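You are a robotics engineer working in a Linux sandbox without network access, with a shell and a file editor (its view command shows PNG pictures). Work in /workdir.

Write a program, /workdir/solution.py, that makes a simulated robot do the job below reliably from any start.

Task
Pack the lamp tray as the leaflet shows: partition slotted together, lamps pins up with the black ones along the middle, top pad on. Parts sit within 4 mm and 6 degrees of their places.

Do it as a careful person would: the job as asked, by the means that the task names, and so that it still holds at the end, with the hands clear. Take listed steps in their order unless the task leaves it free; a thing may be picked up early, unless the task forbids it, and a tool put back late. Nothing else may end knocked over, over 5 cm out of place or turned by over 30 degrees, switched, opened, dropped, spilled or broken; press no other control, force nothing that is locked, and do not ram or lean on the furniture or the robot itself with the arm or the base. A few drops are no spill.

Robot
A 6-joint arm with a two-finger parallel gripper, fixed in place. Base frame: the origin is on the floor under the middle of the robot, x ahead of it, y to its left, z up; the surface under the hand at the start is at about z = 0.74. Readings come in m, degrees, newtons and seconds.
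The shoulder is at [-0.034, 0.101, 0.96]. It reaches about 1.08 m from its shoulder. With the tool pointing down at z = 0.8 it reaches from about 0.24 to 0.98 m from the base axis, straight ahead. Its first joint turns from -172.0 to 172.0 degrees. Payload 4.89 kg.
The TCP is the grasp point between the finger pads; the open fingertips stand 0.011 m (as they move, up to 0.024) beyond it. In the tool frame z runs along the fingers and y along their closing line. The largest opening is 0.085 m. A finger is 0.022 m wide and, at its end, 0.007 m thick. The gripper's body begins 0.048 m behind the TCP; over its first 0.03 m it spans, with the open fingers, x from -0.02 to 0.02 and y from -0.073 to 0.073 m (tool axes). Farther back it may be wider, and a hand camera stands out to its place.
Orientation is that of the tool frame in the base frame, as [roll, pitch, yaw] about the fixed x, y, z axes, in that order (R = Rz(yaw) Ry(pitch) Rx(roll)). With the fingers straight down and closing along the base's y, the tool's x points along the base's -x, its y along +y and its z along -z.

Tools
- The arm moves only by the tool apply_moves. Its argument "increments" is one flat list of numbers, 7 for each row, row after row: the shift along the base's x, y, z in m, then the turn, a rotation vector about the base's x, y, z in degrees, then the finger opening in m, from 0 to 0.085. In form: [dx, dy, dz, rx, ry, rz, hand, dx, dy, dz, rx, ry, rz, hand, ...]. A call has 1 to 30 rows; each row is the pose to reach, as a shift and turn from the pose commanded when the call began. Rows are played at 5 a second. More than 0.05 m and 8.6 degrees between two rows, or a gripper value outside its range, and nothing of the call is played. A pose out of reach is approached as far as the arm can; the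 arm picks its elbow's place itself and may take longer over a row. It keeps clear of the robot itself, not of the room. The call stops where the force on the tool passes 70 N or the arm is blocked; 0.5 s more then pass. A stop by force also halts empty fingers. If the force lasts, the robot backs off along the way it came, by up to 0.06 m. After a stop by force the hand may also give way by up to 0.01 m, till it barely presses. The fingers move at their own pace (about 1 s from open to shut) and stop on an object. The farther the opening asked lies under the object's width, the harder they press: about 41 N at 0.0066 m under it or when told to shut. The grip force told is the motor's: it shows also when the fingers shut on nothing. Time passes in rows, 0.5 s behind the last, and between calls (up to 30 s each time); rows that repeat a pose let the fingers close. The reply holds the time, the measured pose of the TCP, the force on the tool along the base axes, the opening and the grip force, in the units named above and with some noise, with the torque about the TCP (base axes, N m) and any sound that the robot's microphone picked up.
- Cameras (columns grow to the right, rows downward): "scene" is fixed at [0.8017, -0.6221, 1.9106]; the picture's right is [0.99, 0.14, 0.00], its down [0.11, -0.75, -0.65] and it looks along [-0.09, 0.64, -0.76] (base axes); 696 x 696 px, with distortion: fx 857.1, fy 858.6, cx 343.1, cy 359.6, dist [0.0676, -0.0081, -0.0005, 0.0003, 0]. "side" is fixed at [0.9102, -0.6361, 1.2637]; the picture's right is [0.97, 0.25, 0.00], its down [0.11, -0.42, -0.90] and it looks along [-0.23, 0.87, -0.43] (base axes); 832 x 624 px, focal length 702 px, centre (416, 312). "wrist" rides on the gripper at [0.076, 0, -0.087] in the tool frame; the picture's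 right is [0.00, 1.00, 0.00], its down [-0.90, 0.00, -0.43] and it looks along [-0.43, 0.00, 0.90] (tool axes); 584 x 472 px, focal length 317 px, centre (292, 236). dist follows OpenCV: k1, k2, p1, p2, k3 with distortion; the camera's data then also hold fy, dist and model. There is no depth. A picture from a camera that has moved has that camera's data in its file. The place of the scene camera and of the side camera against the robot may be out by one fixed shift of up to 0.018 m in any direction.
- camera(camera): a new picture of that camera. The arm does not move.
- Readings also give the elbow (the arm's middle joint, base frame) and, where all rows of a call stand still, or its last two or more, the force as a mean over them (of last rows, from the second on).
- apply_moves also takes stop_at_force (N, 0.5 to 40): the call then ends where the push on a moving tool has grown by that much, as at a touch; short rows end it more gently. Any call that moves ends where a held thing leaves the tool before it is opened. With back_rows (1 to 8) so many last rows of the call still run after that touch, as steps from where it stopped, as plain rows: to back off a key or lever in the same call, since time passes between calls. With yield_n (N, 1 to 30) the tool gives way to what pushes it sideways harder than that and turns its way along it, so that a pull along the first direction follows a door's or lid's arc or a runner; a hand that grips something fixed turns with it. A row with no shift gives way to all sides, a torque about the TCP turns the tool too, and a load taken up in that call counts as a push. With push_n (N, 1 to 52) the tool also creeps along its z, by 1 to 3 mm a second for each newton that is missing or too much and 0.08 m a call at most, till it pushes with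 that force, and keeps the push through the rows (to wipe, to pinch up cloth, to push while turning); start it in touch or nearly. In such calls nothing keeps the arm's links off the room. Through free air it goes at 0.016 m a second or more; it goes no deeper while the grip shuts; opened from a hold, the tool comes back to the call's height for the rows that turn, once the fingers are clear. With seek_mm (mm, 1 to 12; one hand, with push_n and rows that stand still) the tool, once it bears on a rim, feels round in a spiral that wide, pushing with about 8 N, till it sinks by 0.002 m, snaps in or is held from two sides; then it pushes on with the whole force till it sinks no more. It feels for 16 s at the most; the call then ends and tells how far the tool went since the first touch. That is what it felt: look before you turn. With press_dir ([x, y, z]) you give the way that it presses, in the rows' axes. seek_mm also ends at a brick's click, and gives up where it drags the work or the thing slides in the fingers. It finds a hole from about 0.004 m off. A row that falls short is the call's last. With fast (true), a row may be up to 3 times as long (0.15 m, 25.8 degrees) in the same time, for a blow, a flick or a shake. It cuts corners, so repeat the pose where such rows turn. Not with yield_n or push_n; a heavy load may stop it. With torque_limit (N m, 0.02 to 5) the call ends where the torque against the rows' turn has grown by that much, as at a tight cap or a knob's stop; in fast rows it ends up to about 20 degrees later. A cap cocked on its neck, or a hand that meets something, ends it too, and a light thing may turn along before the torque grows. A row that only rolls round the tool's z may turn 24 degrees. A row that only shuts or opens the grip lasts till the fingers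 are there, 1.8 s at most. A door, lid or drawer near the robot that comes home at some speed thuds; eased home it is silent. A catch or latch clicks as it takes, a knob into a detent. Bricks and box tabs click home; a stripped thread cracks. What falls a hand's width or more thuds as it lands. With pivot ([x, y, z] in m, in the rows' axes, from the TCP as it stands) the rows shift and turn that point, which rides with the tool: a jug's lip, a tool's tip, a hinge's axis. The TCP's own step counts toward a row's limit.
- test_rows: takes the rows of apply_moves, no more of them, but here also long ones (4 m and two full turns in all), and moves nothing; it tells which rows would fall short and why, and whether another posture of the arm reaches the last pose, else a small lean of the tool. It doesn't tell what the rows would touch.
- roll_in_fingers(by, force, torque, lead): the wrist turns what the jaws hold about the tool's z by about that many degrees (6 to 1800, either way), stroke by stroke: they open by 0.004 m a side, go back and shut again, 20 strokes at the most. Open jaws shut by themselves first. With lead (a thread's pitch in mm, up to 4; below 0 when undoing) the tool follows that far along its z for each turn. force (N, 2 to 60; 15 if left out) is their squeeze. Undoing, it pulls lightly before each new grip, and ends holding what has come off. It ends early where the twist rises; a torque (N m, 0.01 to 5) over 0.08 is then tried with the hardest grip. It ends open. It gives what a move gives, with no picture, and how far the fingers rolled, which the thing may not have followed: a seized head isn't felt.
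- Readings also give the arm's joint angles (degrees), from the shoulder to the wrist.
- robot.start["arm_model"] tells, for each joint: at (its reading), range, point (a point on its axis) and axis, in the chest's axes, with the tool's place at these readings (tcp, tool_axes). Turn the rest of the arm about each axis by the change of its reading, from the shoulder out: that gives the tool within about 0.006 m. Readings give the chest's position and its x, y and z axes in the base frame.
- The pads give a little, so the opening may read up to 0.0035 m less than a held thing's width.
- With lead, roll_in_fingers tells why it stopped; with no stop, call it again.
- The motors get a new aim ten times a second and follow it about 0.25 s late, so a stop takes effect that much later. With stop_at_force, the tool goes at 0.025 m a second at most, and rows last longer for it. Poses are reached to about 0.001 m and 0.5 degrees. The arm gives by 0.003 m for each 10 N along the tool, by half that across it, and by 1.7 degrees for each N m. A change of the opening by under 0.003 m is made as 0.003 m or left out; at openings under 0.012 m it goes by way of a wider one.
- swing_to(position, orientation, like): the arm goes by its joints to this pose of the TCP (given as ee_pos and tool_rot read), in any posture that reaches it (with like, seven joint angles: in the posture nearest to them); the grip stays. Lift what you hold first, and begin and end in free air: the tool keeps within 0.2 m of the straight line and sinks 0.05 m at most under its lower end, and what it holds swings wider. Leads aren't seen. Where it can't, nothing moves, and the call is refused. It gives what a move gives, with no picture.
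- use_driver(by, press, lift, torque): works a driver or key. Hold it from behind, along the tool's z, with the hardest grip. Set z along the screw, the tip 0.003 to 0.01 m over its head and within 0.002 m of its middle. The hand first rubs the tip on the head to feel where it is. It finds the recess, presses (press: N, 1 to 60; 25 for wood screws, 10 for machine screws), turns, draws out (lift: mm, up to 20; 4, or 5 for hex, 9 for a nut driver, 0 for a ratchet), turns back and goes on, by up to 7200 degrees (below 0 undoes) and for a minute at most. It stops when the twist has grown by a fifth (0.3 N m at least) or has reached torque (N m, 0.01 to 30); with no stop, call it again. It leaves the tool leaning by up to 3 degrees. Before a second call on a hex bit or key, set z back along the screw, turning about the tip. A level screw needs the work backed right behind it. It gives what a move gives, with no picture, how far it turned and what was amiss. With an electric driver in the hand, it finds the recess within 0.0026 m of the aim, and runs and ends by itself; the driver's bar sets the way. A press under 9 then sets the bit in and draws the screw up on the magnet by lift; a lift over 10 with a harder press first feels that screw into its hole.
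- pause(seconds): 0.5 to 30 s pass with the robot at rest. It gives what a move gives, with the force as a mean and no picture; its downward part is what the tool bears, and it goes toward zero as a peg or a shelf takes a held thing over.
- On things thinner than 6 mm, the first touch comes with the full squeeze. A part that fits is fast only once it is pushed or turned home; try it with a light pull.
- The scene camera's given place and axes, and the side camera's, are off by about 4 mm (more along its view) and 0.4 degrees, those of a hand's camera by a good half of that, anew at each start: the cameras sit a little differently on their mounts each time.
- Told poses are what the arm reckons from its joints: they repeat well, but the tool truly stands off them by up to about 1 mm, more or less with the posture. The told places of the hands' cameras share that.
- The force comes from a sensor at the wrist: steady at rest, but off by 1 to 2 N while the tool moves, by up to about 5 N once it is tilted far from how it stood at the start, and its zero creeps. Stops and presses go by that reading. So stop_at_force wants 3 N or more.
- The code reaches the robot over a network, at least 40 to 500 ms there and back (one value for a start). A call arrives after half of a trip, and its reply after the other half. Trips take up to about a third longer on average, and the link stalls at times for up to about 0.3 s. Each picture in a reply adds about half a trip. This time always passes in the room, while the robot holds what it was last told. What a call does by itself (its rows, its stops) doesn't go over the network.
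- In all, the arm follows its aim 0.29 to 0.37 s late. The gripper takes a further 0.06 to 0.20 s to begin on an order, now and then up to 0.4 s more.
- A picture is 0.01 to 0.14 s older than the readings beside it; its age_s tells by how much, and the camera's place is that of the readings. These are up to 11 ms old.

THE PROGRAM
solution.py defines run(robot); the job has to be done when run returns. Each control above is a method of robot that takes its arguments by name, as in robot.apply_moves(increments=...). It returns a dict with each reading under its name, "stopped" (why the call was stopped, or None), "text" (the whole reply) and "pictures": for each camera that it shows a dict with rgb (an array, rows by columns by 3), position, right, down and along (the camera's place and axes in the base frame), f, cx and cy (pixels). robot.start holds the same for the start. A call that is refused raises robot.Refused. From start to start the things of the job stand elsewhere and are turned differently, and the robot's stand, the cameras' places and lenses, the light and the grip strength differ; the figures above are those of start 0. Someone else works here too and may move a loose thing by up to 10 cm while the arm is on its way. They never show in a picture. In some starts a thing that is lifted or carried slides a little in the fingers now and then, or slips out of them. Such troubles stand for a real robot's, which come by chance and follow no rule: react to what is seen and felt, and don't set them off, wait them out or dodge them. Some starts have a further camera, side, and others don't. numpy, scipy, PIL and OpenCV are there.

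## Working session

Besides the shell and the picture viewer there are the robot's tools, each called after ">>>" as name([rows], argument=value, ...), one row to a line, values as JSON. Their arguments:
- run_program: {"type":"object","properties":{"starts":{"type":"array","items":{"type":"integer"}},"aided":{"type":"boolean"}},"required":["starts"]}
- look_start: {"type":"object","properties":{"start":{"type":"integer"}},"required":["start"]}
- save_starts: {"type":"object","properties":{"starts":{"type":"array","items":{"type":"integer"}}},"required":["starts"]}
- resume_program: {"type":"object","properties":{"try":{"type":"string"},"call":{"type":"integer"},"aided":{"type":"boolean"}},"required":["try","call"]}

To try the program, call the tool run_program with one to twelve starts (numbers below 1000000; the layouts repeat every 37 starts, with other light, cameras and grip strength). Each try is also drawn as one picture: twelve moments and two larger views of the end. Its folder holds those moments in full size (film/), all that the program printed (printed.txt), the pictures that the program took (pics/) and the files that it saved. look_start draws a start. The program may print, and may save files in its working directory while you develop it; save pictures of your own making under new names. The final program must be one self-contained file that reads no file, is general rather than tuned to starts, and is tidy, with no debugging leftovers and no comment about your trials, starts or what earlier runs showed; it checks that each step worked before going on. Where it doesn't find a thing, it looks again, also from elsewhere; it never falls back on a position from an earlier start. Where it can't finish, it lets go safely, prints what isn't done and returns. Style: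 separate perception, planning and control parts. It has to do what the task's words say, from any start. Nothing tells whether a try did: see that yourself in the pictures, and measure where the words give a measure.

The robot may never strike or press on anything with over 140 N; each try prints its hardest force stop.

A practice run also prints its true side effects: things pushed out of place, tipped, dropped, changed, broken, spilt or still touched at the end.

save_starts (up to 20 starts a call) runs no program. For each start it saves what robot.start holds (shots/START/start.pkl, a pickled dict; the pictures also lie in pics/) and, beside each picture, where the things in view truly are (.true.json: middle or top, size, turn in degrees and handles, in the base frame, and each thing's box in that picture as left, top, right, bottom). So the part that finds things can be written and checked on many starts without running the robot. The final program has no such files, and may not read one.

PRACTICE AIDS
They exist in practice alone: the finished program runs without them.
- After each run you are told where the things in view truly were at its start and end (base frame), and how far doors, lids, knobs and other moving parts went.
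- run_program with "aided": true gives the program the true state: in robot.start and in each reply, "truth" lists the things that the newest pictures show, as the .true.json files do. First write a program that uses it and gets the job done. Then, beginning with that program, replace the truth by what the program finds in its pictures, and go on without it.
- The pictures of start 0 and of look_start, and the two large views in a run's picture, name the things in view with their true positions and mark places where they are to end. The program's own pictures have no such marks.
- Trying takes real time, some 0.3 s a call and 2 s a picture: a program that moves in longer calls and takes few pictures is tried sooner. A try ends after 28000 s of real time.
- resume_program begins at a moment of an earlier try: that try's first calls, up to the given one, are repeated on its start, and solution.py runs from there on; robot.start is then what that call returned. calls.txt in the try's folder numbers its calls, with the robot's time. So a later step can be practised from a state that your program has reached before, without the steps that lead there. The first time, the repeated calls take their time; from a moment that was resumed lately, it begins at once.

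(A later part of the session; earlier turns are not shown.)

```bash
cd /workdir && cat src/a_parts.py && cat src/e_job.py
```

```text
"""Pack the lamp tray: slot the partition together, fill the cells, lay the top pad on.

The file has five parts: the shapes of the things, perception, planning, control and the job.
Poses are 4 x 4 matrices in the base frame, lengths are metres and angles are degrees.
"""
import functools
import itertools
from dataclasses import dataclass

import cv2
import numpy as np
from scipy.ndimage import map_coordinates
from scipy.optimize import least_squares
from scipy.spatial.transform import Rotation

# ======================================================================================
# Poses and the shapes of the things
# ======================================================================================

X, Y, Z = np.eye(3)


def shift(x=0.0, y=0.0, z=0.0):
    pose = np.eye(4)
    pose[:3, 3] = x, y, z
    return pose


def turn(rotation_vector):
    pose = np.eye(4)
    pose[:3, :3] = Rotation.from_rotvec(rotation_vector, degrees=True).as_matrix()
    return pose


def upright(position, yaw=0.0):
    return shift(*position) @ turn(Z * yaw)


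def inverse(pose):
    return np.linalg.inv(pose)


def place(pose, points):
    return np.asarray(points, float) @ pose[:3, :3].T + pose[:3, 3]


def origin(pose):
    return pose[:3, 3].copy()


def bearing(vector):
    return float(np.degrees(np.arctan2(vector[1], vector[0])))


def yaw_of(pose):
    return bearing(pose[:3, 0])


def lean_of(pose):
    """Angle between a thing's own z and the vertical."""
    return float(np.degrees(np.arccos(np.clip(pose[2, 2], -1, 1))))


def rotation_between(start, end):
    return Rotation.from_matrix(end[:3, :3] @ start[:3, :3].T).as_rotvec(degrees=True)


def distance(a, b):
    return float(np.linalg.norm(a[:3, 3] - b[:3, 3]))


def same_pose(a, b, metres, degrees):
    return distance(a, b) < metres and np.linalg.norm(rotation_between(a, b)) < degrees


def wrap(angle, period=360.0):
    return (angle + period / 2) % period - period / 2


def unit(vectors):
    return vectors / (np.linalg.norm(vectors, axis=-1, keepdims=True) + 1e-12)


def box(xs, ys, zs):
    return np.sort(np.array([xs, ys, zs], float), axis=1).T


def corners(limits):
    return np.array(list(itertools.product(*limits.T)))


def segment(start, end, outward, spacing=0.004):
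    """Samples of a straight edge: rows of point, tangent and the way out of its bright face."""
    start, end = np.array(start, float), np.array(end, float)
    count = max(1, round(np.linalg.norm(end - start) / spacing))
    share = (np.arange(count)[:, None] + 0.5) / count
    directions = np.tile(np.r_[unit(end - start), outward], (count, 1))
    return np.hstack([start + share * (end - start), directions])


def ring(centre, radius, count):
    angles = np.arange(count) * 2 * np.pi / count
    return np.array(centre, float) + radius * np.c_[np.cos(angles), np.sin(angles), 0 * angles]


def fill(solid, spacing=0.025):
    """Points throughout a convex piece that is given by its corners."""
    lines = [np.linspace(a, b, 2 + int(np.linalg.norm(b - a) / spacing))
             for a, b in itertools.combinations(np.unique(solid, axis=0), 2)]
    return np.unique(np.round(np.vstack(lines), 6), axis=0)


def entry(limits, eye, points):
    """At which share of their way the sight lines from the eye to the points meet a box."""
    rays = points - eye
    rays = np.where(np.abs(rays) < 1e-12, 1e-12, rays)
    first, second = (limits[0] - eye) / rays, (limits[1] - eye) / rays
    enter, leave = np.minimum(first, second).max(-1), np.maximum(first, second).min(-1)
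    return np.where((enter < leave) & (leave > 0), enter, np.inf)


def rays_hit(limits, eye, points):
    return entry(limits, eye, points) < 0.995


PITCH = 0.057
CELL_COLUMNS = PITCH * np.array([-1.5, -0.5, 0.5, 1.5])
CELL_ROWS = PITCH * np.array([-1.0, 0.0, 1.0])


class Shape:
    """A rigid thing in its own frame: its edges for fitting, its boxes for hiding and clearance.

    Parts that may go astray also have a skin: rows of point, normal and area, in their colour.
    """

    channel, colour = "warm", None
    edges = np.zeros((0, 9))
    boxes = ()

    def solids(self):
        """Convex pieces, each given by points."""
        return [corners(limits) for limits in self.boxes]

    @property
    def contour(self):
        """The shape whose edges to fit when it is seen from the side."""
        return self

    def hull(self):
        """Points along the edges of its boxes."""
        return np.vstack([fill(corners(limits)) for limits in self.boxes])

    def outline(self, eye):
        return self.edges[~self.hides(eye, self.edges[:, :3], margin=-0.0002)]

    def hides(self, eye, points, margin=0.001):
        hidden = np.zeros(len(points), bool)
        for limits in self.boxes:
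            hidden |= rays_hit(limits + [[-margin], [margin]], eye, points)
        return hidden


class Tray(Shape):
    """Origin under the middle, x along the long sides."""

    name = "tray"
    OUTER, INNER = (0.1219, 0.0874), (0.113, 0.0846)
    HEIGHT, FLOOR = 0.048, 0.005

    def __init__(self):
        (length, width), (inner_length, inner_width), top = self.OUTER, self.INNER, self.HEIGHT
        edges, self.boxes = [], []
        for side in (1, -1):
            for y, outward in ((width, Y), (inner_width, -Y)):
                edges.append(segment((-0.11, side * y, top), (0.11, side * y, top), side * outward))
            end, liner = side * length, side * inner_length
            edges.append(segment((end, -0.085, top), (end, 0.085, top), side * X, 0.003))
            for low, high in ((-0.082, -0.035), (-0.022, 0.022), (0.035, 0.082)):
                edges.append(segment((liner, low, top), (liner, high, top), -side * X, 0.003))
            self.boxes.append(box((-length, length), (side * inner_width, side * width), (0, top)))
            self.boxes.append(box((liner, end), (-width, width), (0, top)))
        self.edges = np.vstack(edges)


class Strip(Shape):
    """Origin under the middle, x along the strip. Long ones are slotted from above."""

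    HEIGHT, THICKNESS, MOUTH, THROAT = 0.036, 0.003, 0.004, 0.002
    TUMBLE = (10, 25)

    def __init__(self, name, colour, length, top_slots=(), foot_slots=()):
        self.name, self.colour, self.length = name, colour, length
        self.slots = [(x, 0.019) for x in top_slots] + [(x, 0.004) for x in foot_slots]
        half, face, top = length / 2, self.THICKNESS / 2, self.HEIGHT
        self.boxes = [box((-half, half), (-face, face), (0, top))]
        stops = sorted([-half, half] + [x + s * self.MOUTH for x in top_slots for s in (1, -1)])
        self.marks = np.array(stops)
        edges = []
        for side in (1, -1):
            for low, high in zip(stops[::2], stops[1::2]):
                edges.append(segment((low + 0.002, side * face, top),
                                     (high - 0.002, side * face, top), side * Y))
            edges.append(segment((side * half, -0.0004, top), (side * half, 0.0004, top),
                                 side * X, 0.0002))
        self.edges = np.vstack(edges)

    def contour(self):
        half, top = self.length / 2, self.HEIGHT
        edges = [self.edges]
        for y in (self.THICKNESS / 2, -self.THICKNESS / 2):
            edges.append(segment((0.002 - half, y, 0), (half - 0.002, y, 0), -Z))
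            for side in (1, -1):
                edges.append(segment((side * half, y, 0.002), (side * half, y, top - 0.002), side * X, 0.002))
                for x, z in self.slots:
                    wall = x + side * self.THROAT
                    edges.append(segment((wall, y, z), (wall, y, z + 0.013), -side * X, 0.002))
        contour = Shape()
        contour.channel, contour.edges, contour.boxes = "colour", np.vstack(edges), self.boxes
        return contour

    def skin(self):
        """Both faces, each with a margin around it that counts against its colour."""
        half, top = self.length / 2, self.HEIGHT
        xs = np.linspace(0.003 - half, half - 0.003, 12)
        face = [(x, z, 0.03 * self.length / 36) for x in xs for z in (0.003, top / 2, top - 0.003)]
        margin = [(x, z, -0.012 * self.length / 6) for x in xs[::2] + 0.008 for z in (-0.006, top + 0.006)]
        margin += [(side * (half + 0.005), top / 2, -0.0004) for side in (1, -1)]
        return np.array([(x, side * self.THICKNESS / 2, z, 0, side, 0, area)
                         for side in (1, -1) for x, z, area in face + margin])


class FlatStrip(Shape):
    """A strip that lies on a face: origin under the middle, x along the strip."""

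    def __init__(self, strip):
        self.name = strip.name
        length, width = strip.length / 2, strip.HEIGHT / 2
        self.boxes = [box((-length, length), (-width, width), (0, strip.THICKNESS))]

    @staticmethod
    def frame(pose):
        """Its frame in that of the strip, for a strip that lies at this pose."""
        side = -np.copysign(90, pose[2, 1])
        return shift(z=Strip.HEIGHT / 2) @ turn(X * side) @ shift(z=-Strip.THICKNESS / 2)


class Pad(Shape):
    """Origin under the middle, x along the long sides; the tab stands across them."""

    name, colour = "top pad", "card"
    HALF, THICKNESS, HOLE = (0.1116, 0.0833), 0.003, 0.0145
    HEIGHT, TUMBLE = 0.003, (10, 10)
    TAB = box((-0.0025, 0.0025), (-0.03, 0.03), (0.003, 0.038))

    def __init__(self):
        (length, width), top = self.HALF, self.THICKNESS
        self.holes = np.array([(x, y, top) for x in CELL_COLUMNS for y in CELL_ROWS])
        self.boxes = [box((-length, length), (-width, width), (0, top)), self.TAB]
        edges = []
        for side in (1, -1):
            edges.append(segment((-0.108, side * width, top), (0.108, side * width, top), side * Y))
            edges.append(segment((side * length, -0.08, top), (side * length, 0.08, top), side * X))
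        spokes = ring((0, 0, 0), 1.0, 20)
        for hole in self.holes:
            edges.append(np.hstack([hole + self.HOLE * spokes, np.cross(Z, spokes), -spokes]))
        self.edges = np.vstack(edges)

    def skin(self):
        """The webs of the upper face; the holes and a margin count against its colour."""
        length, width = self.HALF
        webs = np.vstack([ring(hole, 0.023, 6) for hole in self.holes])
        margin = (1.1 * length, 1.12 * width, 1) * np.clip(ring((0, 0, self.THICKNESS), 1.42, 20), -1, 1)
        return np.array([(*point, *Z, area) for points, area in
                         ((webs, 0.0004), (self.holes, -0.0016), (margin, -0.0004)) for point in points])

    def hides(self, eye, points, margin=0.001):
        plate, tab = (rays_hit(b + [[-margin], [margin]], eye, points) for b in self.boxes)
        rays = points - eye
        crossing = eye + rays * ((self.THICKNESS - eye[2]) / (rays[:, 2] + 1e-12))[:, None]
        to_hole = np.linalg.norm(crossing[:, None] - self.holes, axis=2).min(1)
        return tab | (plate & (to_hole > self.HOLE - 3 * margin))


class Lamp(Shape):
    """Origin in the middle of the lens, z toward the pins, x through both pins."""

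    RADIUS, HEIGHT, NECK_RADIUS, NECK_FOOT = 0.025, 0.059, 0.0109, 0.033
    PIN_OFFSET, PIN_RADIUS = 0.005, 0.0025
    TUMBLE = (70, 0)
    BELL = ((0.025, 0.0015), (0.0249, 0.005), (0.024, 0.0095), (0.0228, 0.014), (0.0202, 0.019),
            (0.0179, 0.0235), (0.011, 0.033))
    NECK = ((0.0112, 0.033), (0.011, 0.0485), (0.0085, 0.052))

    def __init__(self, colour):
        self.name, self.colour, self.channel = colour + " lamp", colour, "colour"
        self.boxes = [box((-0.022, 0.022), (-0.022, 0.022), (0, 0.022)),
                      box((-0.011, 0.011), (-0.011, 0.011), (0.022, self.HEIGHT))]
        self.solids = [np.vstack([ring((0, 0, z), r, 72) for r, z in profile])
                       for profile in (self.BELL, self.NECK)]

    def skin(self):
        lens = [(0.006, 0.0)] * (self.colour == "white")
        profile = np.array([*lens, *self.BELL[::2], (0.011, 0.041), *self.NECK[1:], (0.0, 0.052)])
        bands = []
        for index, (low, high) in enumerate(zip(profile, profile[1:])):
            (radius, z), (widening, rise) = (low + high) / 2, high - low
            spokes = place(turn(Z * 13 * index), ring((0, 0, 0), 1.0, 12))
            area = np.full(12, np.hypot(widening, rise) * radius * np.pi / 6)
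            bands.append(np.c_[radius * spokes + z * Z, unit(rise * spokes - widening * Z), area])
        return np.vstack(bands)

    def outline(self, eye):
        """The silhouette: the hulls of bell and neck, each where the other does not cover it."""
        sight = unit(0.025 * Z - eye)
        across = unit(np.cross(sight, X if abs(sight[0]) < 0.7 else Y))
        axes = np.array([across, np.cross(sight, across)])

        def flatten(points):
            rays = points - eye
            return (1000 * (rays @ axes.T) / (rays @ sight)[:, None]).astype(np.float32)

        hulls = [solid[cv2.convexHull(flatten(solid), returnPoints=False)[:, 0]]
                 for solid in self.solids]
        samples = []
        for hull, other in zip(hulls, hulls[::-1]):
            loop = np.vstack([hull, hull[:1]])
            run = np.r_[0, np.cumsum(np.linalg.norm(np.diff(loop, axis=0), axis=1))]
            stations = np.arange(0, run[-1] - 0.0005, 0.002)
            here, ahead = (np.c_[[np.interp(stations + d, run, c) for c in loop.T]].T
                           for d in (0, 0.0005))
            cover = flatten(other)
            free = [cv2.pointPolygonTest(cover, tuple(map(float, p)), True) < -5
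                    for p in flatten(here)]
            outward = unit(here - hull.mean(0))
            samples.append(np.hstack([here, unit(ahead - here), outward])[free])
        return np.vstack(samples)


class Rack(Shape):
    """The strips' rack; the strips run along its x, side by side."""

    name = "rack"
    HALF, FLOOR = (0.075, 0.082), 0.008

    def __init__(self):
        (length, width), floor = self.HALF, self.FLOOR
        edges, self.boxes = [], [box((-length, length), (-width, width), (0, floor))]
        for side in (1, -1):
            self.boxes.append(box((side * 0.044, side * 0.066), (-width, width), (floor, 0.021)))
            edges.append(segment((-0.042, side * width, floor), (0.042, side * width, floor), side * Y, 0.002))
            edges.append(segment((side * length, -0.08, floor), (side * length, 0.08, floor), side * X))
        self.edges = np.vstack(edges)


class Leaflet(Shape):
    """Origin in the middle of the lower edge, z up the leaning sheet; it is given a wide berth."""

    name = "leaflet"
    WIDTH, RUN, RISE = 0.42, 0.148, 0.262
    LEAN = turn(-X * np.degrees(np.arctan2(RUN, RISE)))
    boxes = (box((-0.225, 0.225), (-0.012, 0.2), (-0.1, 0.315)),)
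    solids = (corners(box((-0.222, 0.222), (-0.008, 0.008), (-0.006, 0.31))),)


@dataclass(eq=False)
< truncated lines 373-727 >
...    for veer in (0, 30, -30):
                across = ahead + wrap(yaw_of(seat()) + 90 - ahead, 180)
                yield self.view_of(origin(seat()) + Strip.HEIGHT * Z, 0.19, 33.0, across + veer, opening=0.08)
        elif isinstance(slot.shape, Lamp):
            heading = bearing(-self.hand.tool[:3, 0])
            for veer in (heading - ahead, 0, 60, -60):
                yield self.view_of(origin(seat()) + Lamp.HEIGHT * Z, 0.165, 20.0, ahead + veer)
        else:
            for veer in (0, 45, -45):
                yield self.view_of(origin(seat()), 0.22, 15.0, ahead + veer, opening=0.06)

    def sight(self, view, slot):
        """The part in a slot as one picture shows it, and how clearly it does."""
        shape, seat = slot.shape, self.bench.tray.pose @ slot.pose
        if isinstance(shape, Strip):
            pose, strength = find_top_edge(view, shape, seat)
        elif isinstance(shape, Lamp):
            pose, strength = find_pins(view, shape, seat, 0.004)
        else:
            fit = fit_packed_pad(view, seat, self.bench.things())
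            pose, strength = fit.pose, fit.support * fit.good(0.7)
        say("packed", shape.name, inverse(seat) @ pose, strength)
        return Thing(shape, pose), strength

    def confirms(self, slot, part, strength):
        """Pins are faint against a white lamp, but they do not show in their very place by chance."""
        return strength > (FAINT if isinstance(slot.shape, Lamp) else CLEAR) and self.bench.in_place(part, slot)

    def look_into(self, slot):
        """The part that is in a slot, or None; one that seems out of place is looked at again."""
        sightings = [(None, 0.0)]
        for view in self.slot_views(slot):
            if not self.refresh_tray(view) and slot.shape is not PAD:
                say("UNSEEN")
                self.find_tray()
                continue
            part, strength = self.sight(view, slot)
            if self.confirms(slot, part, strength):
                return part
            sightings.append((part, strength))
        part, strength = max(sightings, key=lambda sighting: sighting[1])
        return part if strength > CLEAR and not isinstance(slot.shape, Strip) else None

    def doubtful_lamps(self):
        """The slots of packed lamps that a picture from above each pair does not confirm."""
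        bench, doubtful = self.bench, []
        slots = [slot for slot in packing_order() if isinstance(slot.shape, Lamp)]
        for pair in zip(slots[::2], slots[1::2]):
            middle = np.mean([place(bench.tray.pose @ slot.pose, Lamp.HEIGHT * Z) for slot in pair], axis=0)
            view = self.view_of(middle, 0.165, 15.0, opening=0.06)
            seen = self.refresh_tray(view)
            doubtful += [slot for slot in pair if not (seen and self.confirms(slot, *self.sight(view, slot)))]
        return doubtful


class Job:
    """Packs one part after the other, and tries again where a step did not work."""

    ATTEMPTS = 8

    def __init__(self, robot):
        self.hand, self.bench = Hand(robot), Bench(BENCH_HEIGHT)
        self.arm = self.hand.arm
        self.scout = Scout(self.hand, self.bench)

    # ---- single movements ---------------------------------------------------------------

    def approach(self, part, transfer):
        """Go above a part; False if it is no longer where it stood."""
        bench = self.bench
        self.hand.travel(self.arm.drawn_in(transfer.above(part, 0.06)), bench, transfer.opening)
        there = part not in bench.loose or self.scout.still_there(part)
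        bench.forget(part)
        return there

    def pick(self, part, transfer):
        """Grip a part from above it and lift it; False if it is not held well."""
        hand, hold = self.hand, hold_of(part.shape)
        hand.settle(transfer.above(part, 0.03), 0.001)
        if hand.feel_to(transfer.above(part, 0.0), 0.005) < 0.003:
            hand.set_fingers(hold.shut)
            say("gripped", hand.width)
            if hold.width - 0.002 < hand.width < hold.approach - 0.005:
                in_hand = inverse(transfer.grip) @ transfer.take @ inverse(hand.tool) @ part.pose
                hand.cargo = Thing(part.shape, shift(y=-in_hand[1, 3]) @ in_hand)
            else:
                hand.set_fingers(transfer.opening)
        hand.withdraw()
        return hand.cargo is not None and hand.holds_firmly()

    def set_down(self, pose):
        """Put what is held down outside the tray, feeling for the surface."""
        hand = self.hand
        goal = max((way @ inverse(hand.cargo.pose) for way in either_way(pose)), key=self.arm.reaches)
        hand.travel(self.arm.drawn_in(raised(goal, LIFT)), self.bench)
        hand.settle(self.arm.drawn_in(raised(goal, 0.045)))
        short = hand.feel_to(self.arm.drawn_in(raised(goal, -0.001)))
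        say("set down", short)
        hand.let_go()
        hand.withdraw()

    def seated_tool(self, transfer):
        return self.bench.tray.pose @ transfer.seat @ inverse(self.hand.cargo.pose)

    def take_aim(self, transfer):
        """From above the slot, look at where the tray stands."""
        hand = self.hand
        back = 0.045 if isinstance(hand.cargo.shape, Strip) else 0.0
        hand.travel(raised(self.seated_tool(transfer), LIFT) @ shift(back), self.bench)
        if hand.cargo.shape is PAD:
            self.scout.refresh_held_pad(hand.look())
            hand.settle(raised(self.seated_tool(transfer), HOVER))
            hand.feel_to(raised(self.seated_tool(transfer), 0.012))
            view = hand.look()
            self.scout.refresh_held_pad(view)
            found = self.scout.refresh_tray(view)
            hand.slide(raised(self.seated_tool(transfer), HOVER))
        else:
            found = self.scout.refresh_tray(hand.look())
        if not found:
            say("LOSTTRAY")
            self.scout.find_tray()

    def lower(self, transfer, offset):
        """Lower the part into its slot; True if it went all the way."""
        hand, hold = self.hand, hold_of(self.hand.cargo.shape)
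        seat = self.bench.tray.pose @ transfer.seat
        goal = shift(*seat[:3, :3] @ offset) @ self.seated_tool(transfer)
        hand.travel(raised(goal, LIFT), self.bench)
        hand.settle(raised(goal, HOVER), hold.tolerance)
        short = hand.feel_to(goal)
        say("lowered", short, hand.reading["force"], hand.reading["torque"])
        if 0.007 < short < hold.snug:
            short = hand.feel_to(goal, force=15.0)
            say("pushed", short, hand.reading["force"], hand.reading["torque"])
        if short > 0.003:
            say("SHORT", round(short * 1000))
        if short < hold.slack:
            return True
        hand.slide(raised(goal, LIFT))
        return False

    def put(self, transfer, offsets):
        for _ in range(hold_of(self.hand.cargo.shape).tries):
            self.take_aim(transfer)
            if self.lower(transfer, next(offsets)):
                self.hand.let_go()
                self.hand.withdraw()
                return True
        return False

    # ---- moving a part and following it up ------------------------------------------------

    def move(self, part, slot, home, offsets):
        """Take a part to its slot, or else to its home on the bench.

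        Returns where it was left, or None if someone had moved it.
        """
        hand, blocked = self.hand, False
        transfer = plan_transfer(self.arm, self.bench, part, either_way(slot.pose), hand.tool)
        if transfer is None:
            return self.right_strip(part, home)
        if not self.approach(part, transfer):
            say("GONE", slot.shape.name)
            return None
        try:
            try:
                if self.pick(part, transfer):
                    blocked = not self.put(transfer, offsets)
                    if not blocked:
                        return self.bench.tray.pose @ slot.pose
                elif hand.cargo is None:
                    say("NOPICK", slot.shape.name)
                    return part.pose
            finally:
                if hand.cargo is not None:
                    say("PUTBACK", slot.shape.name)
                    self.set_down(home)
        except Slipped as slip:
            say("SLIPPED", slot.shape.name + " %.0f %.0f" % (1e3 * distance(slip.pose, part.pose), 1e3 * distance(slip.pose, self.bench.tray.pose @ slot.pose)), slip.pose)
            return slip.pose
        if blocked:
            self.clear_way(slot, Thing(part.shape, home))
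        return home

    def clear_way(self, slot, part):
        """Deal with lamps that may have kept a part, which is back on the bench, from its slot."""
        self.bench.loose.append(part)
        if slot.shape is PAD:
            self.check_lamps()
        elif isinstance(slot.shape, Lamp):
            for lamp in LAMPS.values():
                self.recover(lamp, origin(self.bench.tray.pose @ slot.pose))
        self.bench.forget(part)

    def relay(self, part, transfer):
        """Move a stray part to where it is easier to grip; returns where it was left."""
        goal = self.bench.tray.pose @ transfer.seat
        try:
            self.approach(part, transfer)
            self.pick(part, transfer)
            if self.hand.cargo is None:
                say("NOPICK", part.shape.name)
                return part.pose
            self.set_down(goal)
            return goal
        except Slipped as slip:
            say("SLIPPED", part.shape.name, slip.pose)
            return slip.pose

    def right_strip(self, part, home):
        """Take the next step to stand a fallen strip in the rack again."""
        plan = isinstance(part.shape, Strip) and plan_righting(self.arm, self.bench, part, home, self.hand.tool)
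        if not plan:
            raise Unfinished("a %s cannot be gripped where it lies" % part.shape.name)
        say("SCOOP" if plan[0] is part else "PROP", part.shape.name, plan[0].pose, plan[1].take, plan[1].seat)
        return self.relay(*plan)

    def press_home(self, strip, slot):
        """Press a strip that has stuck in its slots down with the fingertips."""
        hand = self.hand
        for goal in plan_presses(self.arm, self.bench, strip, slot):
            hand.travel(raised(goal, HOVER), self.bench, 0.0)
            say("PRESS", hand.feel_to(goal, force=20.0))
            hand.rise(HOVER)

    def stand_up(self, lamp, views):
        """Stand a stray lamp on the bench, or first move a lamp that is in the fingers' way.

        Returns where the stray lamp was left.
        """
        bench, places = self.bench, self.scout.free_places(views, origin(lamp.pose))
        transfer = plan_rescue(self.arm, bench, lamp, places)
        if transfer is not None:
            say("RESCUE", lamp.shape.name + " %.0f %.0f" % (lean_of(lamp.pose), 1e3 * lamp.pose[2, 3]), lamp.pose, transfer.take, transfer.seat)
            return self.relay(lamp, transfer)
        plan = plan_making_room(self.arm, bench, lamp, places)
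        if plan is None:
            raise Unfinished("a %s cannot be gripped where it lies" % lamp.shape.name)
        say("ROOM", plan[0], plan[1].take, plan[1].seat)
        self.relay(*plan)
        return lamp.pose

    def recover(self, shape, spot, radius=0.14):
        """A strip or the pad that has gone astray near a spot, or None; lamps are stood up instead."""
        for _ in range(self.ATTEMPTS // 2):
            stray, views = self.scout.find_stray(shape, spot, radius)
            if stray is None or not isinstance(shape, Lamp):
                return stray
            spot = origin(self.stand_up(stray, views))
        return None

    def follow_up(self, slot, left_at):
        """The part for a slot as it lies now, given where it left the fingers, or None."""
        seat = self.bench.tray.pose @ slot.pose
        near = np.linalg.norm((origin(left_at) - origin(seat))[:2]) < 0.05
        part = near and self.scout.look_into(slot) or self.recover(slot.shape, origin(left_at))
        if isinstance(slot.shape, Strip):
            part = part or self.search(slot.shape)
            if not self.bench.in_place(part, slot) and slot.engages(inverse(self.bench.tray.pose) @ part.pose):
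                self.press_home(part, slot)
                part = self.scout.look_into(slot) or self.recover(slot.shape, origin(seat))
        return part

    def search(self, shape):
        """Look all over the bench for a part in any attitude."""
        say("SEARCH", shape.name)
        tray = origin(self.bench.tray.pose)
        stations = sorted(self.arm.stations(self.bench.height), key=lambda spot: np.linalg.norm(spot - tray))
        for spot in [tray, *stations]:
            part = self.recover(shape, spot, 0.16)
            if part is not None or isinstance(shape, Lamp) and self.bench.of_shape(shape):
                return part
        raise Unfinished("a %s was not found" % shape.name)

    # ---- the steps of the leaflet -----------------------------------------------------------

    def pack(self, slot, part=None):
        bench, offsets, home = self.bench, itertools.cycle(AIM_OFFSETS), None
        for _ in range(self.ATTEMPTS):
            if part is None:
                part = self.scout.find(slot.shape) or self.scout.find(slot.shape) or self.search(slot.shape)
                home = part.pose if part in bench.loose else home
            if part is not None:
                left_at = self.move(part, slot, part.pose if home is None else home, offsets)
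                part = None if left_at is None else self.follow_up(slot, left_at)
            if bench.in_place(part, slot):
                bench.packed.append(slot)
                return
            say("AGAIN" if part is None else "REGRIP", slot.shape.name)
        raise Unfinished("a %s could not be put into its place" % slot.shape.name)

    def check_lamps(self):
        """Look at all the lamps again, and pack anew those that have been disturbed."""
        for slot in self.scout.doubtful_lamps():
            say("DOUBT", slot.shape.name)
            self.bench.packed.remove(slot)
            part = self.follow_up(slot, self.bench.tray.pose @ slot.pose)
            if self.bench.in_place(part, slot):
                self.bench.packed.append(slot)
            else:
                self.pack(slot, part)

    def run(self):
        self.scout.survey()
        for slot in packing_order():
            if slot.shape is PAD:
                self.check_lamps()
            self.pack(slot)

    def leave(self):
        """Take the hand clear of the work."""
        self.hand.travel(self.scout.home, self.bench)


def run(robot):
    job = Job(robot)
    try:
        job.run()
        print("The tray is packed.")
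    except (Unfinished, robot.Refused) as reason:
        left = [slot.shape.name for slot in packing_order() if slot not in job.bench.packed]
        print("Stopped: %s. Not packed: %s." % (reason, ", ".join(left)))
    job.leave()
```

```bash
cd /workdir && sed -n 370,420p src/a_parts.py && cat src/d_control.py
```

```text
@dataclass(eq=False)
class Thing:
    shape: Shape
    pose: np.ndarray


TRAY, PAD, RACK, LEAFLET = Tray(), Pad(), Rack(), Leaflet()
LONG_STRIP = Strip("long strip", "grey", 0.236, top_slots=(-PITCH, 0.0, PITCH))
SHORT_STRIP = Strip("short strip", "blue", 0.167, foot_slots=(-PITCH / 2, PITCH / 2))
LAMPS = {colour: Lamp(colour) for colour in ("white", "black")}
RACK_ORDER = tuple(zip([SHORT_STRIP] * 3 + [LONG_STRIP] * 2, 0.034 * np.arange(-2, 3)))

FULL_OPENING, FINGER_WIDTH = 0.085, 0.022


def finger_reach(opening):
    """How far the fingertips stand beyond the TCP; they swing on links as they close."""
    link, pivot = 0.057, 0.0052

    def rise(width):
        return np.sqrt(link ** 2 - (width / 2 - pivot) ** 2)

    return 0.0105 + rise(opening) - rise(FULL_OPENING)


def gripper_solids(opening):
    """Convex pieces of the gripper, as corner points in the tool frame."""
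    tip, gap = finger_reach(opening), opening / 2
    solids = [corners(box((-0.03, 0.03), (-0.04, 0.04), (-0.08, -0.066))),
              corners(box((-0.019, 0.019), (-0.04, 0.04), (-0.07, -0.048)))]
    for side in (1, -1):
        def slab(half_width, inner, outer, z):
            return corners(box((-half_width, half_width), (side * inner, side * outer), (z, z)))

        pad_root = slab(0.011, gap, gap + 0.008, tip - 0.038)
        solids.append(np.vstack([slab(0.011, gap, gap + 0.007, tip), pad_root]))
        solids.append(np.vstack([slab(0.007, gap, gap + 0.013, tip - 0.01),
                                 slab(0.007, gap, gap + 0.016, tip - 0.04)]))
        solids.append(np.vstack([slab(0.018, gap + 0.0005, gap + 0.017, tip - 0.04),
                                 slab(0.018, 0.006, 0.03, -0.075)]))
        solids.append(np.vstack([slab(0.014, gap + 0.003, gap + 0.031, tip - 0.037),
                                 slab(0.014, 0.025, 0.073, -0.07)]))
    return solids


# ======================================================================================
# Control
# ======================================================================================

class Slipped(Exception):
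    """What was carried has left the fingers."""

    def __init__(self, pose):
        super().__init__("a part slipped out of the fingers")
        self.pose = pose


class Hand:
    """Moves the tool and the fingers, and takes the pictures."""

    ROWS_PER_CALL = 20
    GUARD_FORCE = 6.0

    def __init__(self, robot):
        self.robot, self.reading = robot, robot.start
        self.arm = Arm(robot.start)
        self.mount = NOMINAL_MOUNT
        self.opening = FULL_OPENING
        self.cargo = None

    @property
    def tool(self):
        pose = shift(*self.reading["ee_pos"])
        pose[:3, :3] = Rotation.from_euler("xyz", self.reading["tool_rot"], degrees=True).as_matrix()
        return pose

    @property
    def width(self):
        return float(np.clip(self.reading["width"], 0, FULL_OPENING))

    def look(self):
        picture = self.robot.camera(camera="wrist")["pictures"]["wrist"]
        tool = told_camera_pose(picture) @ inverse(NOMINAL_MOUNT)
        tool[:3, 3] = self.reading["ee_pos"]
        return View(picture, tool @ self.mount, tool, self.width)

    def overlook(self, camera):
        picture = self.robot.camera(camera=camera)["pictures"][camera]
        return View(picture, told_camera_pose(picture))

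    def wait(self, seconds):
        self.reading = self.robot.pause(seconds=seconds)

    def play(self, path, **guards):
        """Go through poses, one a row; False if the arm was stopped or fell short."""
        for first in range(0, len(path), self.ROWS_PER_CALL):
            tool, stretch = self.tool, path[first:first + self.ROWS_PER_CALL]
            rows = [[*(origin(pose) - origin(tool)), *rotation_between(tool, pose), self.opening]
                    for pose in stretch]
            self.reading = self.robot.apply_moves(increments=np.ravel(rows).tolist(), **guards)
            stopped = bool(self.reading["stopped"])
            if stopped and self.cargo is not None:
                self.wait(0.5)
            self._check_cargo([tool, *stretch])
            if stopped or not same_pose(self.tool, stretch[-1], 0.008, 1.0):
                return False
        return True

    def _check_cargo(self, trail):
        """A loss shows only when the fingers have closed, about two rows after it happened."""
        if self.cargo is not None and self.width < 0.4 * hold_of(self.cargo.shape).width:
            reached = int(np.argmin([distance(pose, self.tool) for pose in trail]))
            pose, self.cargo = trail[max(0, reached - 2)] @ self.cargo.pose, None
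            raise Slipped(pose)

    def holds_firmly(self):
        """False if the part has slid so far that the fingers have only its tips."""
        return self.width > hold_of(self.cargo.shape).width - 0.002

    def travel(self, goal, bench, opening=None):
        """Go to a pose above the things on the bench."""
        self.opening = self.opening if opening is None else opening
        for _ in range(3):
            rows = self.arm.route(self.tool, goal, round(self.width, 2), bench, self.cargo)
            self.play(rows + rows[-1:])
            if distance(self.tool, rows[-1]) < 0.004:
                return True
        return False

    def slide(self, goal, step=0.015, **guards):
        """Go straight to a pose that is near."""
        return self.play(self.arm.path([self.tool, goal], step, 200 * step), **guards)

    def feel_to(self, goal, step=0.003, force=GUARD_FORCE):
        """Go slowly to a pose, stopping at a touch; returns how far short the tool ended."""
        self.slide(goal, step, stop_at_force=force)
        return distance(self.tool, goal)

    def settle(self, goal, tolerance=0.0004, via=()):
        """Reach a pose closely: the joints stick, so each try comes in slowly from aside."""
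        aside = goal @ nudge([0.002, 0.002, -0.003, 0.4, 0.4, 0.8])
        for _ in range(4):
            self.play(self.arm.path([self.tool, *via, aside], 0.015, 4.0)
                      + self.arm.path([aside, goal], 0.0015, 0.4))
            via = ()
            miss = np.linalg.norm((origin(self.tool) - origin(goal))[:2])
            if miss < tolerance and np.linalg.norm(rotation_between(self.tool, goal)) < 0.5:
                break

    def set_fingers(self, opening):
        self.opening = opening
        self.play([self.tool])

    def let_go(self):
        opening, self.cargo = hold_of(self.cargo.shape).release, None
        self.set_fingers(opening)

    def rise(self, height, step=0.015):
        return self.slide(self.arm.drawn_in(raised(self.tool, height)), step)

    def withdraw(self):
        """Rise out of whatever is around the fingers, slowly at first."""
        self.rise(0.03, 0.007)
        self.rise(LIFT - 0.03)
```

```bash
cd /workdir && sed -n 1,330p src/e_job.py
```

```text
# ======================================================================================
# The job
# ======================================================================================

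BENCH_HEIGHT = 0.74
WORK_CENTRE, WORK_RADIUS = (0.7, 0.15), 0.65
CALIBRATION_VIEWS = ((-100, 0, 0, 0), (-50, 25, 0, 0), (0, 0, -0.03, -0.11), (0, 0, -0.03, 0.11),
                     (50, 25, 0, 0), (100, 0, 0, 0))
STRAY_VIEWS = ((0.31, (-100, 0, 100)), (0.22, (140, 30, -70)), (0.24, (-140, -30, 70)))
STRAY_SUPPORT = {Strip: 0.8, Lamp: 0.55, Pad: 0.7}


class Unfinished(Exception):
    """The job cannot be taken further."""


class Scout:
    """Takes the cameras to the things and keeps the record of the bench up to date."""

    def __init__(self, hand, bench):
        self.hand, self.arm, self.bench = hand, hand.arm, bench
        self.home, self.scene_offset = hand.tool, np.eye(4)
        self.veers = itertools.cycle((0, 25, -25))

    def view_of(self, target, span, slant=15.0, heading=None, tilt=0.0, opening=None):
        hand = self.hand
        if heading is None:
            heading = bearing(self.arm.outward(target))
        if opening is None or hand.cargo is not None:
            opening = hand.opening
        pose = self.arm.viewpoint(target, heading, span, slant, opening, self.bench, tilt, hand.cargo)
        hand.travel(pose, self.bench, opening)
        return hand.look()

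    def overview(self):
        """The scene camera's picture, with the arm out of its way, and the area to scan in it."""
        if distance(self.hand.tool, self.home) > 0.01:
            self.hand.travel(self.home, self.bench)
        view = self.hand.overlook("scene")
        view.pose = self.scene_offset @ view.pose
        return view, self.bench.height, WORK_CENTRE, WORK_RADIUS

    def sweep(self, hints):
        """Pictures from high up: of the hinted poses that are within reach, then of the whole bench."""
        height, veer = self.bench.height, next(self.veers)
        for spot in [*map(origin, hints), *self.arm.stations(height)]:
            radius = np.linalg.norm((spot - self.arm.base)[:2])
            spot = np.r_[spot[:2], height] - max(0.0, radius - 1.0) * self.arm.outward(spot)
            heading = bearing(self.arm.outward(spot)) + veer
            yield self.view_of(spot, 0.34, 10.0, heading, 25 * (radius > 0.9), 0.06), height, spot, 0.4

    # ---- the tray -----------------------------------------------------------------------

    def survey(self):
        """Find the leaflet and the tray, and calibrate the cameras on the tray."""
        bench = self.bench
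        scene = self.overview()
        self.note_leaflet(scene)
        hints = poses(scan_tray(*scene))
        for _ in range(3):
            if self.search_tray(hints) and self.calibrate():
                break
        else:
            raise Unfinished("the tray was not found")
        scene = self.overview()
        seen = fit_shape([scene[0]], TRAY, bench.tray.pose, (0, 1), (14, 9, 5, 3))
        say("scene offset", origin(bench.tray.pose) - origin(seen.pose), seen.support)
        if seen.good(0.4, 0.001):
            self.scene_offset = shift(*(origin(bench.tray.pose) - origin(seen.pose)))
            scene[0].pose = self.scene_offset @ scene[0].pose
            self.note_leaflet(scene)

    def note_leaflet(self, scene):
        for pose in poses(scan_leaflets(*scene))[:1]:
            self.bench.leaflet = Thing(LEAFLET, pose @ LEAFLET.LEAN)

    def search_tray(self, hints):
        for area in self.sweep(hints):
            fit = locate_tray(*area, self.bench.packed, self.cargo_in(area[0]))
            say("tray search", fit)
            if fit.good(0.55, 0.003):
                self.bench.move_tray(upright((*fit.pose[:2, 3], self.bench.height), yaw_of(fit.pose)))
                return True
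        return False

    def calibrate(self):
        bench = self.bench
        target = origin(bench.tray.pose) + TRAY.HEIGHT * Z
        ahead = bearing(self.arm.outward(target))
        views = [self.view_of(target + place(turn(Z * (ahead + veer)), (forward, aside, 0)),
                              0.22, 12.0, ahead + veer, tilt, 0.06)
                 for veer, tilt, forward, aside in CALIBRATION_VIEWS]
        mount, tray, support = calibrate(views, bench.tray.pose, NOMINAL_MOUNT)
        say("calibrated", (inverse(NOMINAL_MOUNT) @ mount), tray, support)
        if support < 0.5:
            return False
        if tray[:3, 1] @ self.arm.outward(origin(tray)) < 0:
            tray = tray @ turn(Z * 180)
        self.hand.mount, bench.tray.pose, bench.height = mount, tray, tray[2, 3]
        return True

    def cargo_in(self, view):
        cargo = self.hand.cargo
        return [] if cargo is None else [Thing(cargo.shape, view.tool @ cargo.pose)]

    def refresh_tray(self, view):
        """Refit the tray in a picture; False if it is not seen where it was."""
        bench = self.bench
        fit = refit_tray(view, bench.tray.pose, bench.contents() + self.cargo_in(view))
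        say("tray", inverse(bench.tray.pose) @ fit.pose, fit.support, fit.spread)
        if fit.support > 0.6:
            bench.tray.pose = fit.pose
        return fit.support > 0.6

    def find_tray(self):
        """Look for the tray where it was, then everywhere."""
        for _ in range(3):
            view = self.view_of(origin(self.bench.tray.pose), 0.27, 8.0)
            if self.refresh_tray(view):
                return
            self.search_tray([self.bench.tray.pose] + poses(scan_tray(*self.overview())))
        raise Unfinished("the tray was not found again")

    # ---- loose parts --------------------------------------------------------------------

    def find(self, shape):
        """A loose part of this shape, closely measured, or None."""
        finder = {Strip: self.find_strip, Lamp: self.find_lamp, Pad: self.find_pad}
        return finder[type(shape)](shape)

    def note_rack(self, view, pose):
        """Record the rack if the strips that should still be in it are seen at a pose."""
        bench = self.bench
        strips, supports = check_rack(view, pose, bench.racked)
        say("rack", pose, supports)
        if min(supports) < 0.5:
            return False
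        bench.rack = Thing(RACK, pose)
        bench.loose = [thing for thing in bench.loose if not isinstance(thing.shape, Strip)] + strips
        return True

    def search_rack(self):
        bench = self.bench
        scene = self.overview()
        hints = spot_racks(*scene, [bench.tray.pose] + poses(scan_pad(*scene))[:1], bench.racked)
        for area in self.sweep(hints[:2]):
            likely = [pose for pose in spot_racks(*area, [bench.tray.pose], bench.racked)[:6]
                      if np.mean(check_rack(area[0], pose, bench.racked)[1]) > 0.45]
            for middle in map(origin, likely[:1]):
                view = self.view_of(middle, 0.3, 10.0, opening=0.08)
                if any(self.note_rack(view, pose) for pose in
                       spot_racks(view, bench.height, middle, 0.1, [], bench.racked)[:3]):
                    return True
        return False

    def find_strip(self, strip):
        bench = self.bench
        if bench.rack is None and not self.search_rack():
            return None
        rack = bench.rack.pose
        guess = rack @ shift(0, bench.racked[-1][1], RACK.FLOOR)
        ahead = bearing(self.arm.outward(origin(guess)))
        heading = ahead + wrap(yaw_of(guess) - ahead, 180)
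        near_end = origin(guess) - turn(Z * heading)[:3, 0] * strip.length / 2 + strip.HEIGHT * Z
        for span, veer in ((0.17, 0), (0.2, 15), (0.2, -15)):
            view = self.view_of(near_end, span, 0.0, heading + veer, opening=0.04)
            hits = scan_strips(view, bench.racked, bench.height + RACK.FLOOR, origin(rack), 0.015,
                               yaw_of(rack) + np.arange(-4, 5))
            if any(self.note_rack(view, pose @ shift(z=-RACK.FLOOR)) for pose in poses(hits)[:1]):
                part = bench.of_shape(strip)[-1]
                fit = fit_strip(view, strip, part.pose, bench.things(but=part))
                say("strip", fit)
                if fit.good(0.6):
                    part.pose = fit.pose
                    return part
        bench.rack = None
        return None

    def note_lamps(self, view, height, centre, radius):
        bench = self.bench
        for lamp in LAMPS.values():
            for pose in spot_lamps(view, lamp, height, centre, radius, [bench.tray]):
                if not bench.taken(origin(pose)):
                    bench.forget_lamps(pose, 0.04)
                    bench.loose.append(Thing(lamp, pose))

    def forget_lying_lamps(self, views):
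        """Seen lens on, a lying lamp passes for a standing one; from several sides it does not."""
        bench = self.bench
        for lamp in [thing for thing in bench.loose if isinstance(thing.shape, Lamp)]:
            fit = fit_shape(views, lamp.shape, lamp.pose, (0, 1), (4, 3, 2), bench.things(but=lamp))
            if 0 < fit.support < 0.47:
                bench.forget(lamp)

    def search_lamps(self, lamp):
        view, *area = self.overview()
        hints = [pose for pose, score in scan_lamps(view, lamp.colour, *area)
                 if score > 0.6 and not self.bench.taken(origin(pose))]
        for area in self.sweep(hints[:4]):
            self.note_lamps(*area)
            if self.bench.of_shape(lamp):
                return True
        return False

    def find_lamp(self, lamp):
        bench = self.bench
        if not bench.of_shape(lamp) and not self.search_lamps(lamp):
            return None
        guess = min(bench.of_shape(lamp), key=lambda thing: distance(thing.pose, bench.tray.pose)).pose
        ahead = bearing(self.arm.outward(origin(guess)))
        best, clearest = None, FAINT
        for slant, veer in ((17.0, 0), (25.0, 0), (20.0, 60), (20.0, -60)):
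            view = self.view_of(origin(guess) + lamp.HEIGHT * Z, 0.15, slant, ahead + veer,
                                opening=hold_of(lamp).approach)
            bench.forget_lamps(guess, 0.03)
            self.note_lamps(view, bench.height, origin(guess), 0.2)
            near = [thing for thing in bench.of_shape(lamp) if distance(thing.pose, guess) < 0.03]
            if not near and slant > 17.0:
                return None
            for part in near:
                pins, strength = find_pins(view, lamp, part.pose)
                say("lamp", part.pose, pins, strength)
                if strength > clearest:
                    best, clearest = upright(origin(part.pose), yaw_of(pins)), strength
            if clearest > CLEAR:
                break
        if best is None:
            return None
        bench.forget_lamps(best, 0.04)
        bench.loose.append(Thing(lamp, best))
        return bench.loose[-1]

    def note_pad(self, view, *area):
        for pose in poses(scan_pad(view, *area)):
            fit = fit_shape([view], PAD, pose)
            say("pad", fit)
            if fit.good(0.6):
                self.bench.loose.append(Thing(PAD, fit.pose))
                return True
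        return False

    def find_pad(self, pad):
        bench = self.bench
        if not bench.of_shape(pad):
            if not any(self.note_pad(*area) for area in self.sweep(poses(scan_pad(*self.overview())))):
                return None
        guess = bench.of_shape(pad)[0]
        view = self.view_of(origin(guess.pose), 0.25, 15.0, opening=0.05)
        bench.loose.remove(guess)
        return bench.of_shape(pad)[0] if self.note_pad(view, bench.height, origin(guess.pose), 0.15) else None

    def refresh_held_pad(self, view):
        cargo = self.hand.cargo
        fits = [fit_shape([view], PAD, view.tool @ cargo.pose, ANY_WAY, reaches, frame=view.tool)
                for reaches in ((3, 2, 2), (16, 12, 8, 5, 3, 2))]
        fit = max(fits, key=lambda fit: fit.support)
        say("in hand", inverse(view.tool @ cargo.pose) @ fit.pose, fit.support, fit.spread)
        if fit.good(0.7):
            cargo.pose = inverse(view.tool) @ fit.pose

    def still_there(self, part):
        """A last look from above a part, which also refines its place."""
        free = (0, 1) if isinstance(part.shape, Lamp) else ON_BENCH
        fit = fit_shape([self.hand.look()], part.shape, part.pose, free, (5, 3, 2),
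                        self.bench.things(but=part), (0.002, 1.0))
        say("above", inverse(part.pose) @ fit.pose, fit.support, fit.spread)
        return fit.support > 0.4 and distance(fit.pose, part.pose) < 0.003

    def find_stray(self, shape, spot, radius):
        """A part that is near a spot in any attitude, or None, and the pictures that were taken.

        Lamps that stand on the bench are not strays: they are noted as loose parts.
        """
        bench, views = self.bench, []
        ahead = bearing(self.arm.outward(spot))
        for span, veers in STRAY_VIEWS:
            floor = np.r_[spot[:2], bench.height]
            for veer in veers:
                views.append(self.view_of(floor + 0.03 * Z, span, 22.0, ahead + veer, 8.0, 0.08))
                if np.linalg.norm(floor - origin(bench.tray.pose)) < 0.2:
                    self.refresh_tray(views[-1])
                self.note_lamps(views[-1], bench.height, floor, 0.25)
            self.forget_lying_lamps(views)
            seeds = [bench.tray.pose @ slot.pose for slot in bench.vacant(shape)]
            seeds = [seed for seed in seeds if np.linalg.norm(origin(seed) - floor) < 1.5 * radius]
            fit = locate_stray(views, shape, bench.things(), floor, radius, seeds)
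            if fit is None or fit.support < 0.4 * STRAY_SUPPORT[type(shape)]:
                break
            if len(views) > len(veers) and fit.good(STRAY_SUPPORT[type(shape)], 0.001):
                return Thing(shape, fit.pose), views
            spot, radius = place(fit.pose, shape.HEIGHT / 2 * Z), 0.06
        return None, views

    def free_places(self, views, spot):
        """Places on the bench for a lamp to stand at, the nearest first."""
        bench = self.bench
        places = [pose for view in views for pose in spot_free_places(view, bench.height, spot, 0.3)
                  if clearance(np.array([origin(pose)]), 0.05, bench.things()) > 0
                  and 0.35 < np.linalg.norm((origin(pose) - self.arm.base)[:2]) < 0.8]
        return sorted(places, key=lambda pose: np.linalg.norm(origin(pose) - spot))[:40]

    # ---- packed parts -------------------------------------------------------------------

    def slot_views(self, slot):
        """Pictures of a slot from several sides."""
        def seat():
            return self.bench.tray.pose @ slot.pose

        ahead = bearing(self.arm.outward(origin(seat())))
        if isinstance(slot.shape, Strip):
            for veer in (0, 30, -30):
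                across = ahead + wrap(yaw_of(seat()) + 90 - ahead, 180)
                yield self.view_of(origin(seat()) + Strip.HEIGHT * Z, 0.19, 33.0, across + veer, opening=0.08)
        elif isinstance(slot.shape, Lamp):
            heading = bearing(-self.hand.tool[:3, 0])
            for veer in (heading - ahead, 0, 60, -60):
                yield self.view_of(origin(seat()) + Lamp.HEIGHT * Z, 0.165, 20.0, ahead + veer)
        else:
            for veer in (0, 45, -45):
                yield self.view_of(origin(seat()), 0.22, 15.0, ahead + veer, opening=0.06)

    def sight(self, view, slot):
        """The part in a slot as one picture shows it, and how clearly it does."""
        shape, seat = slot.shape, self.bench.tray.pose @ slot.pose
        if isinstance(shape, Strip):
            pose, strength = find_top_edge(view, shape, seat)
        elif isinstance(shape, Lamp):
            pose, strength = find_pins(view, shape, seat, 0.004)
```

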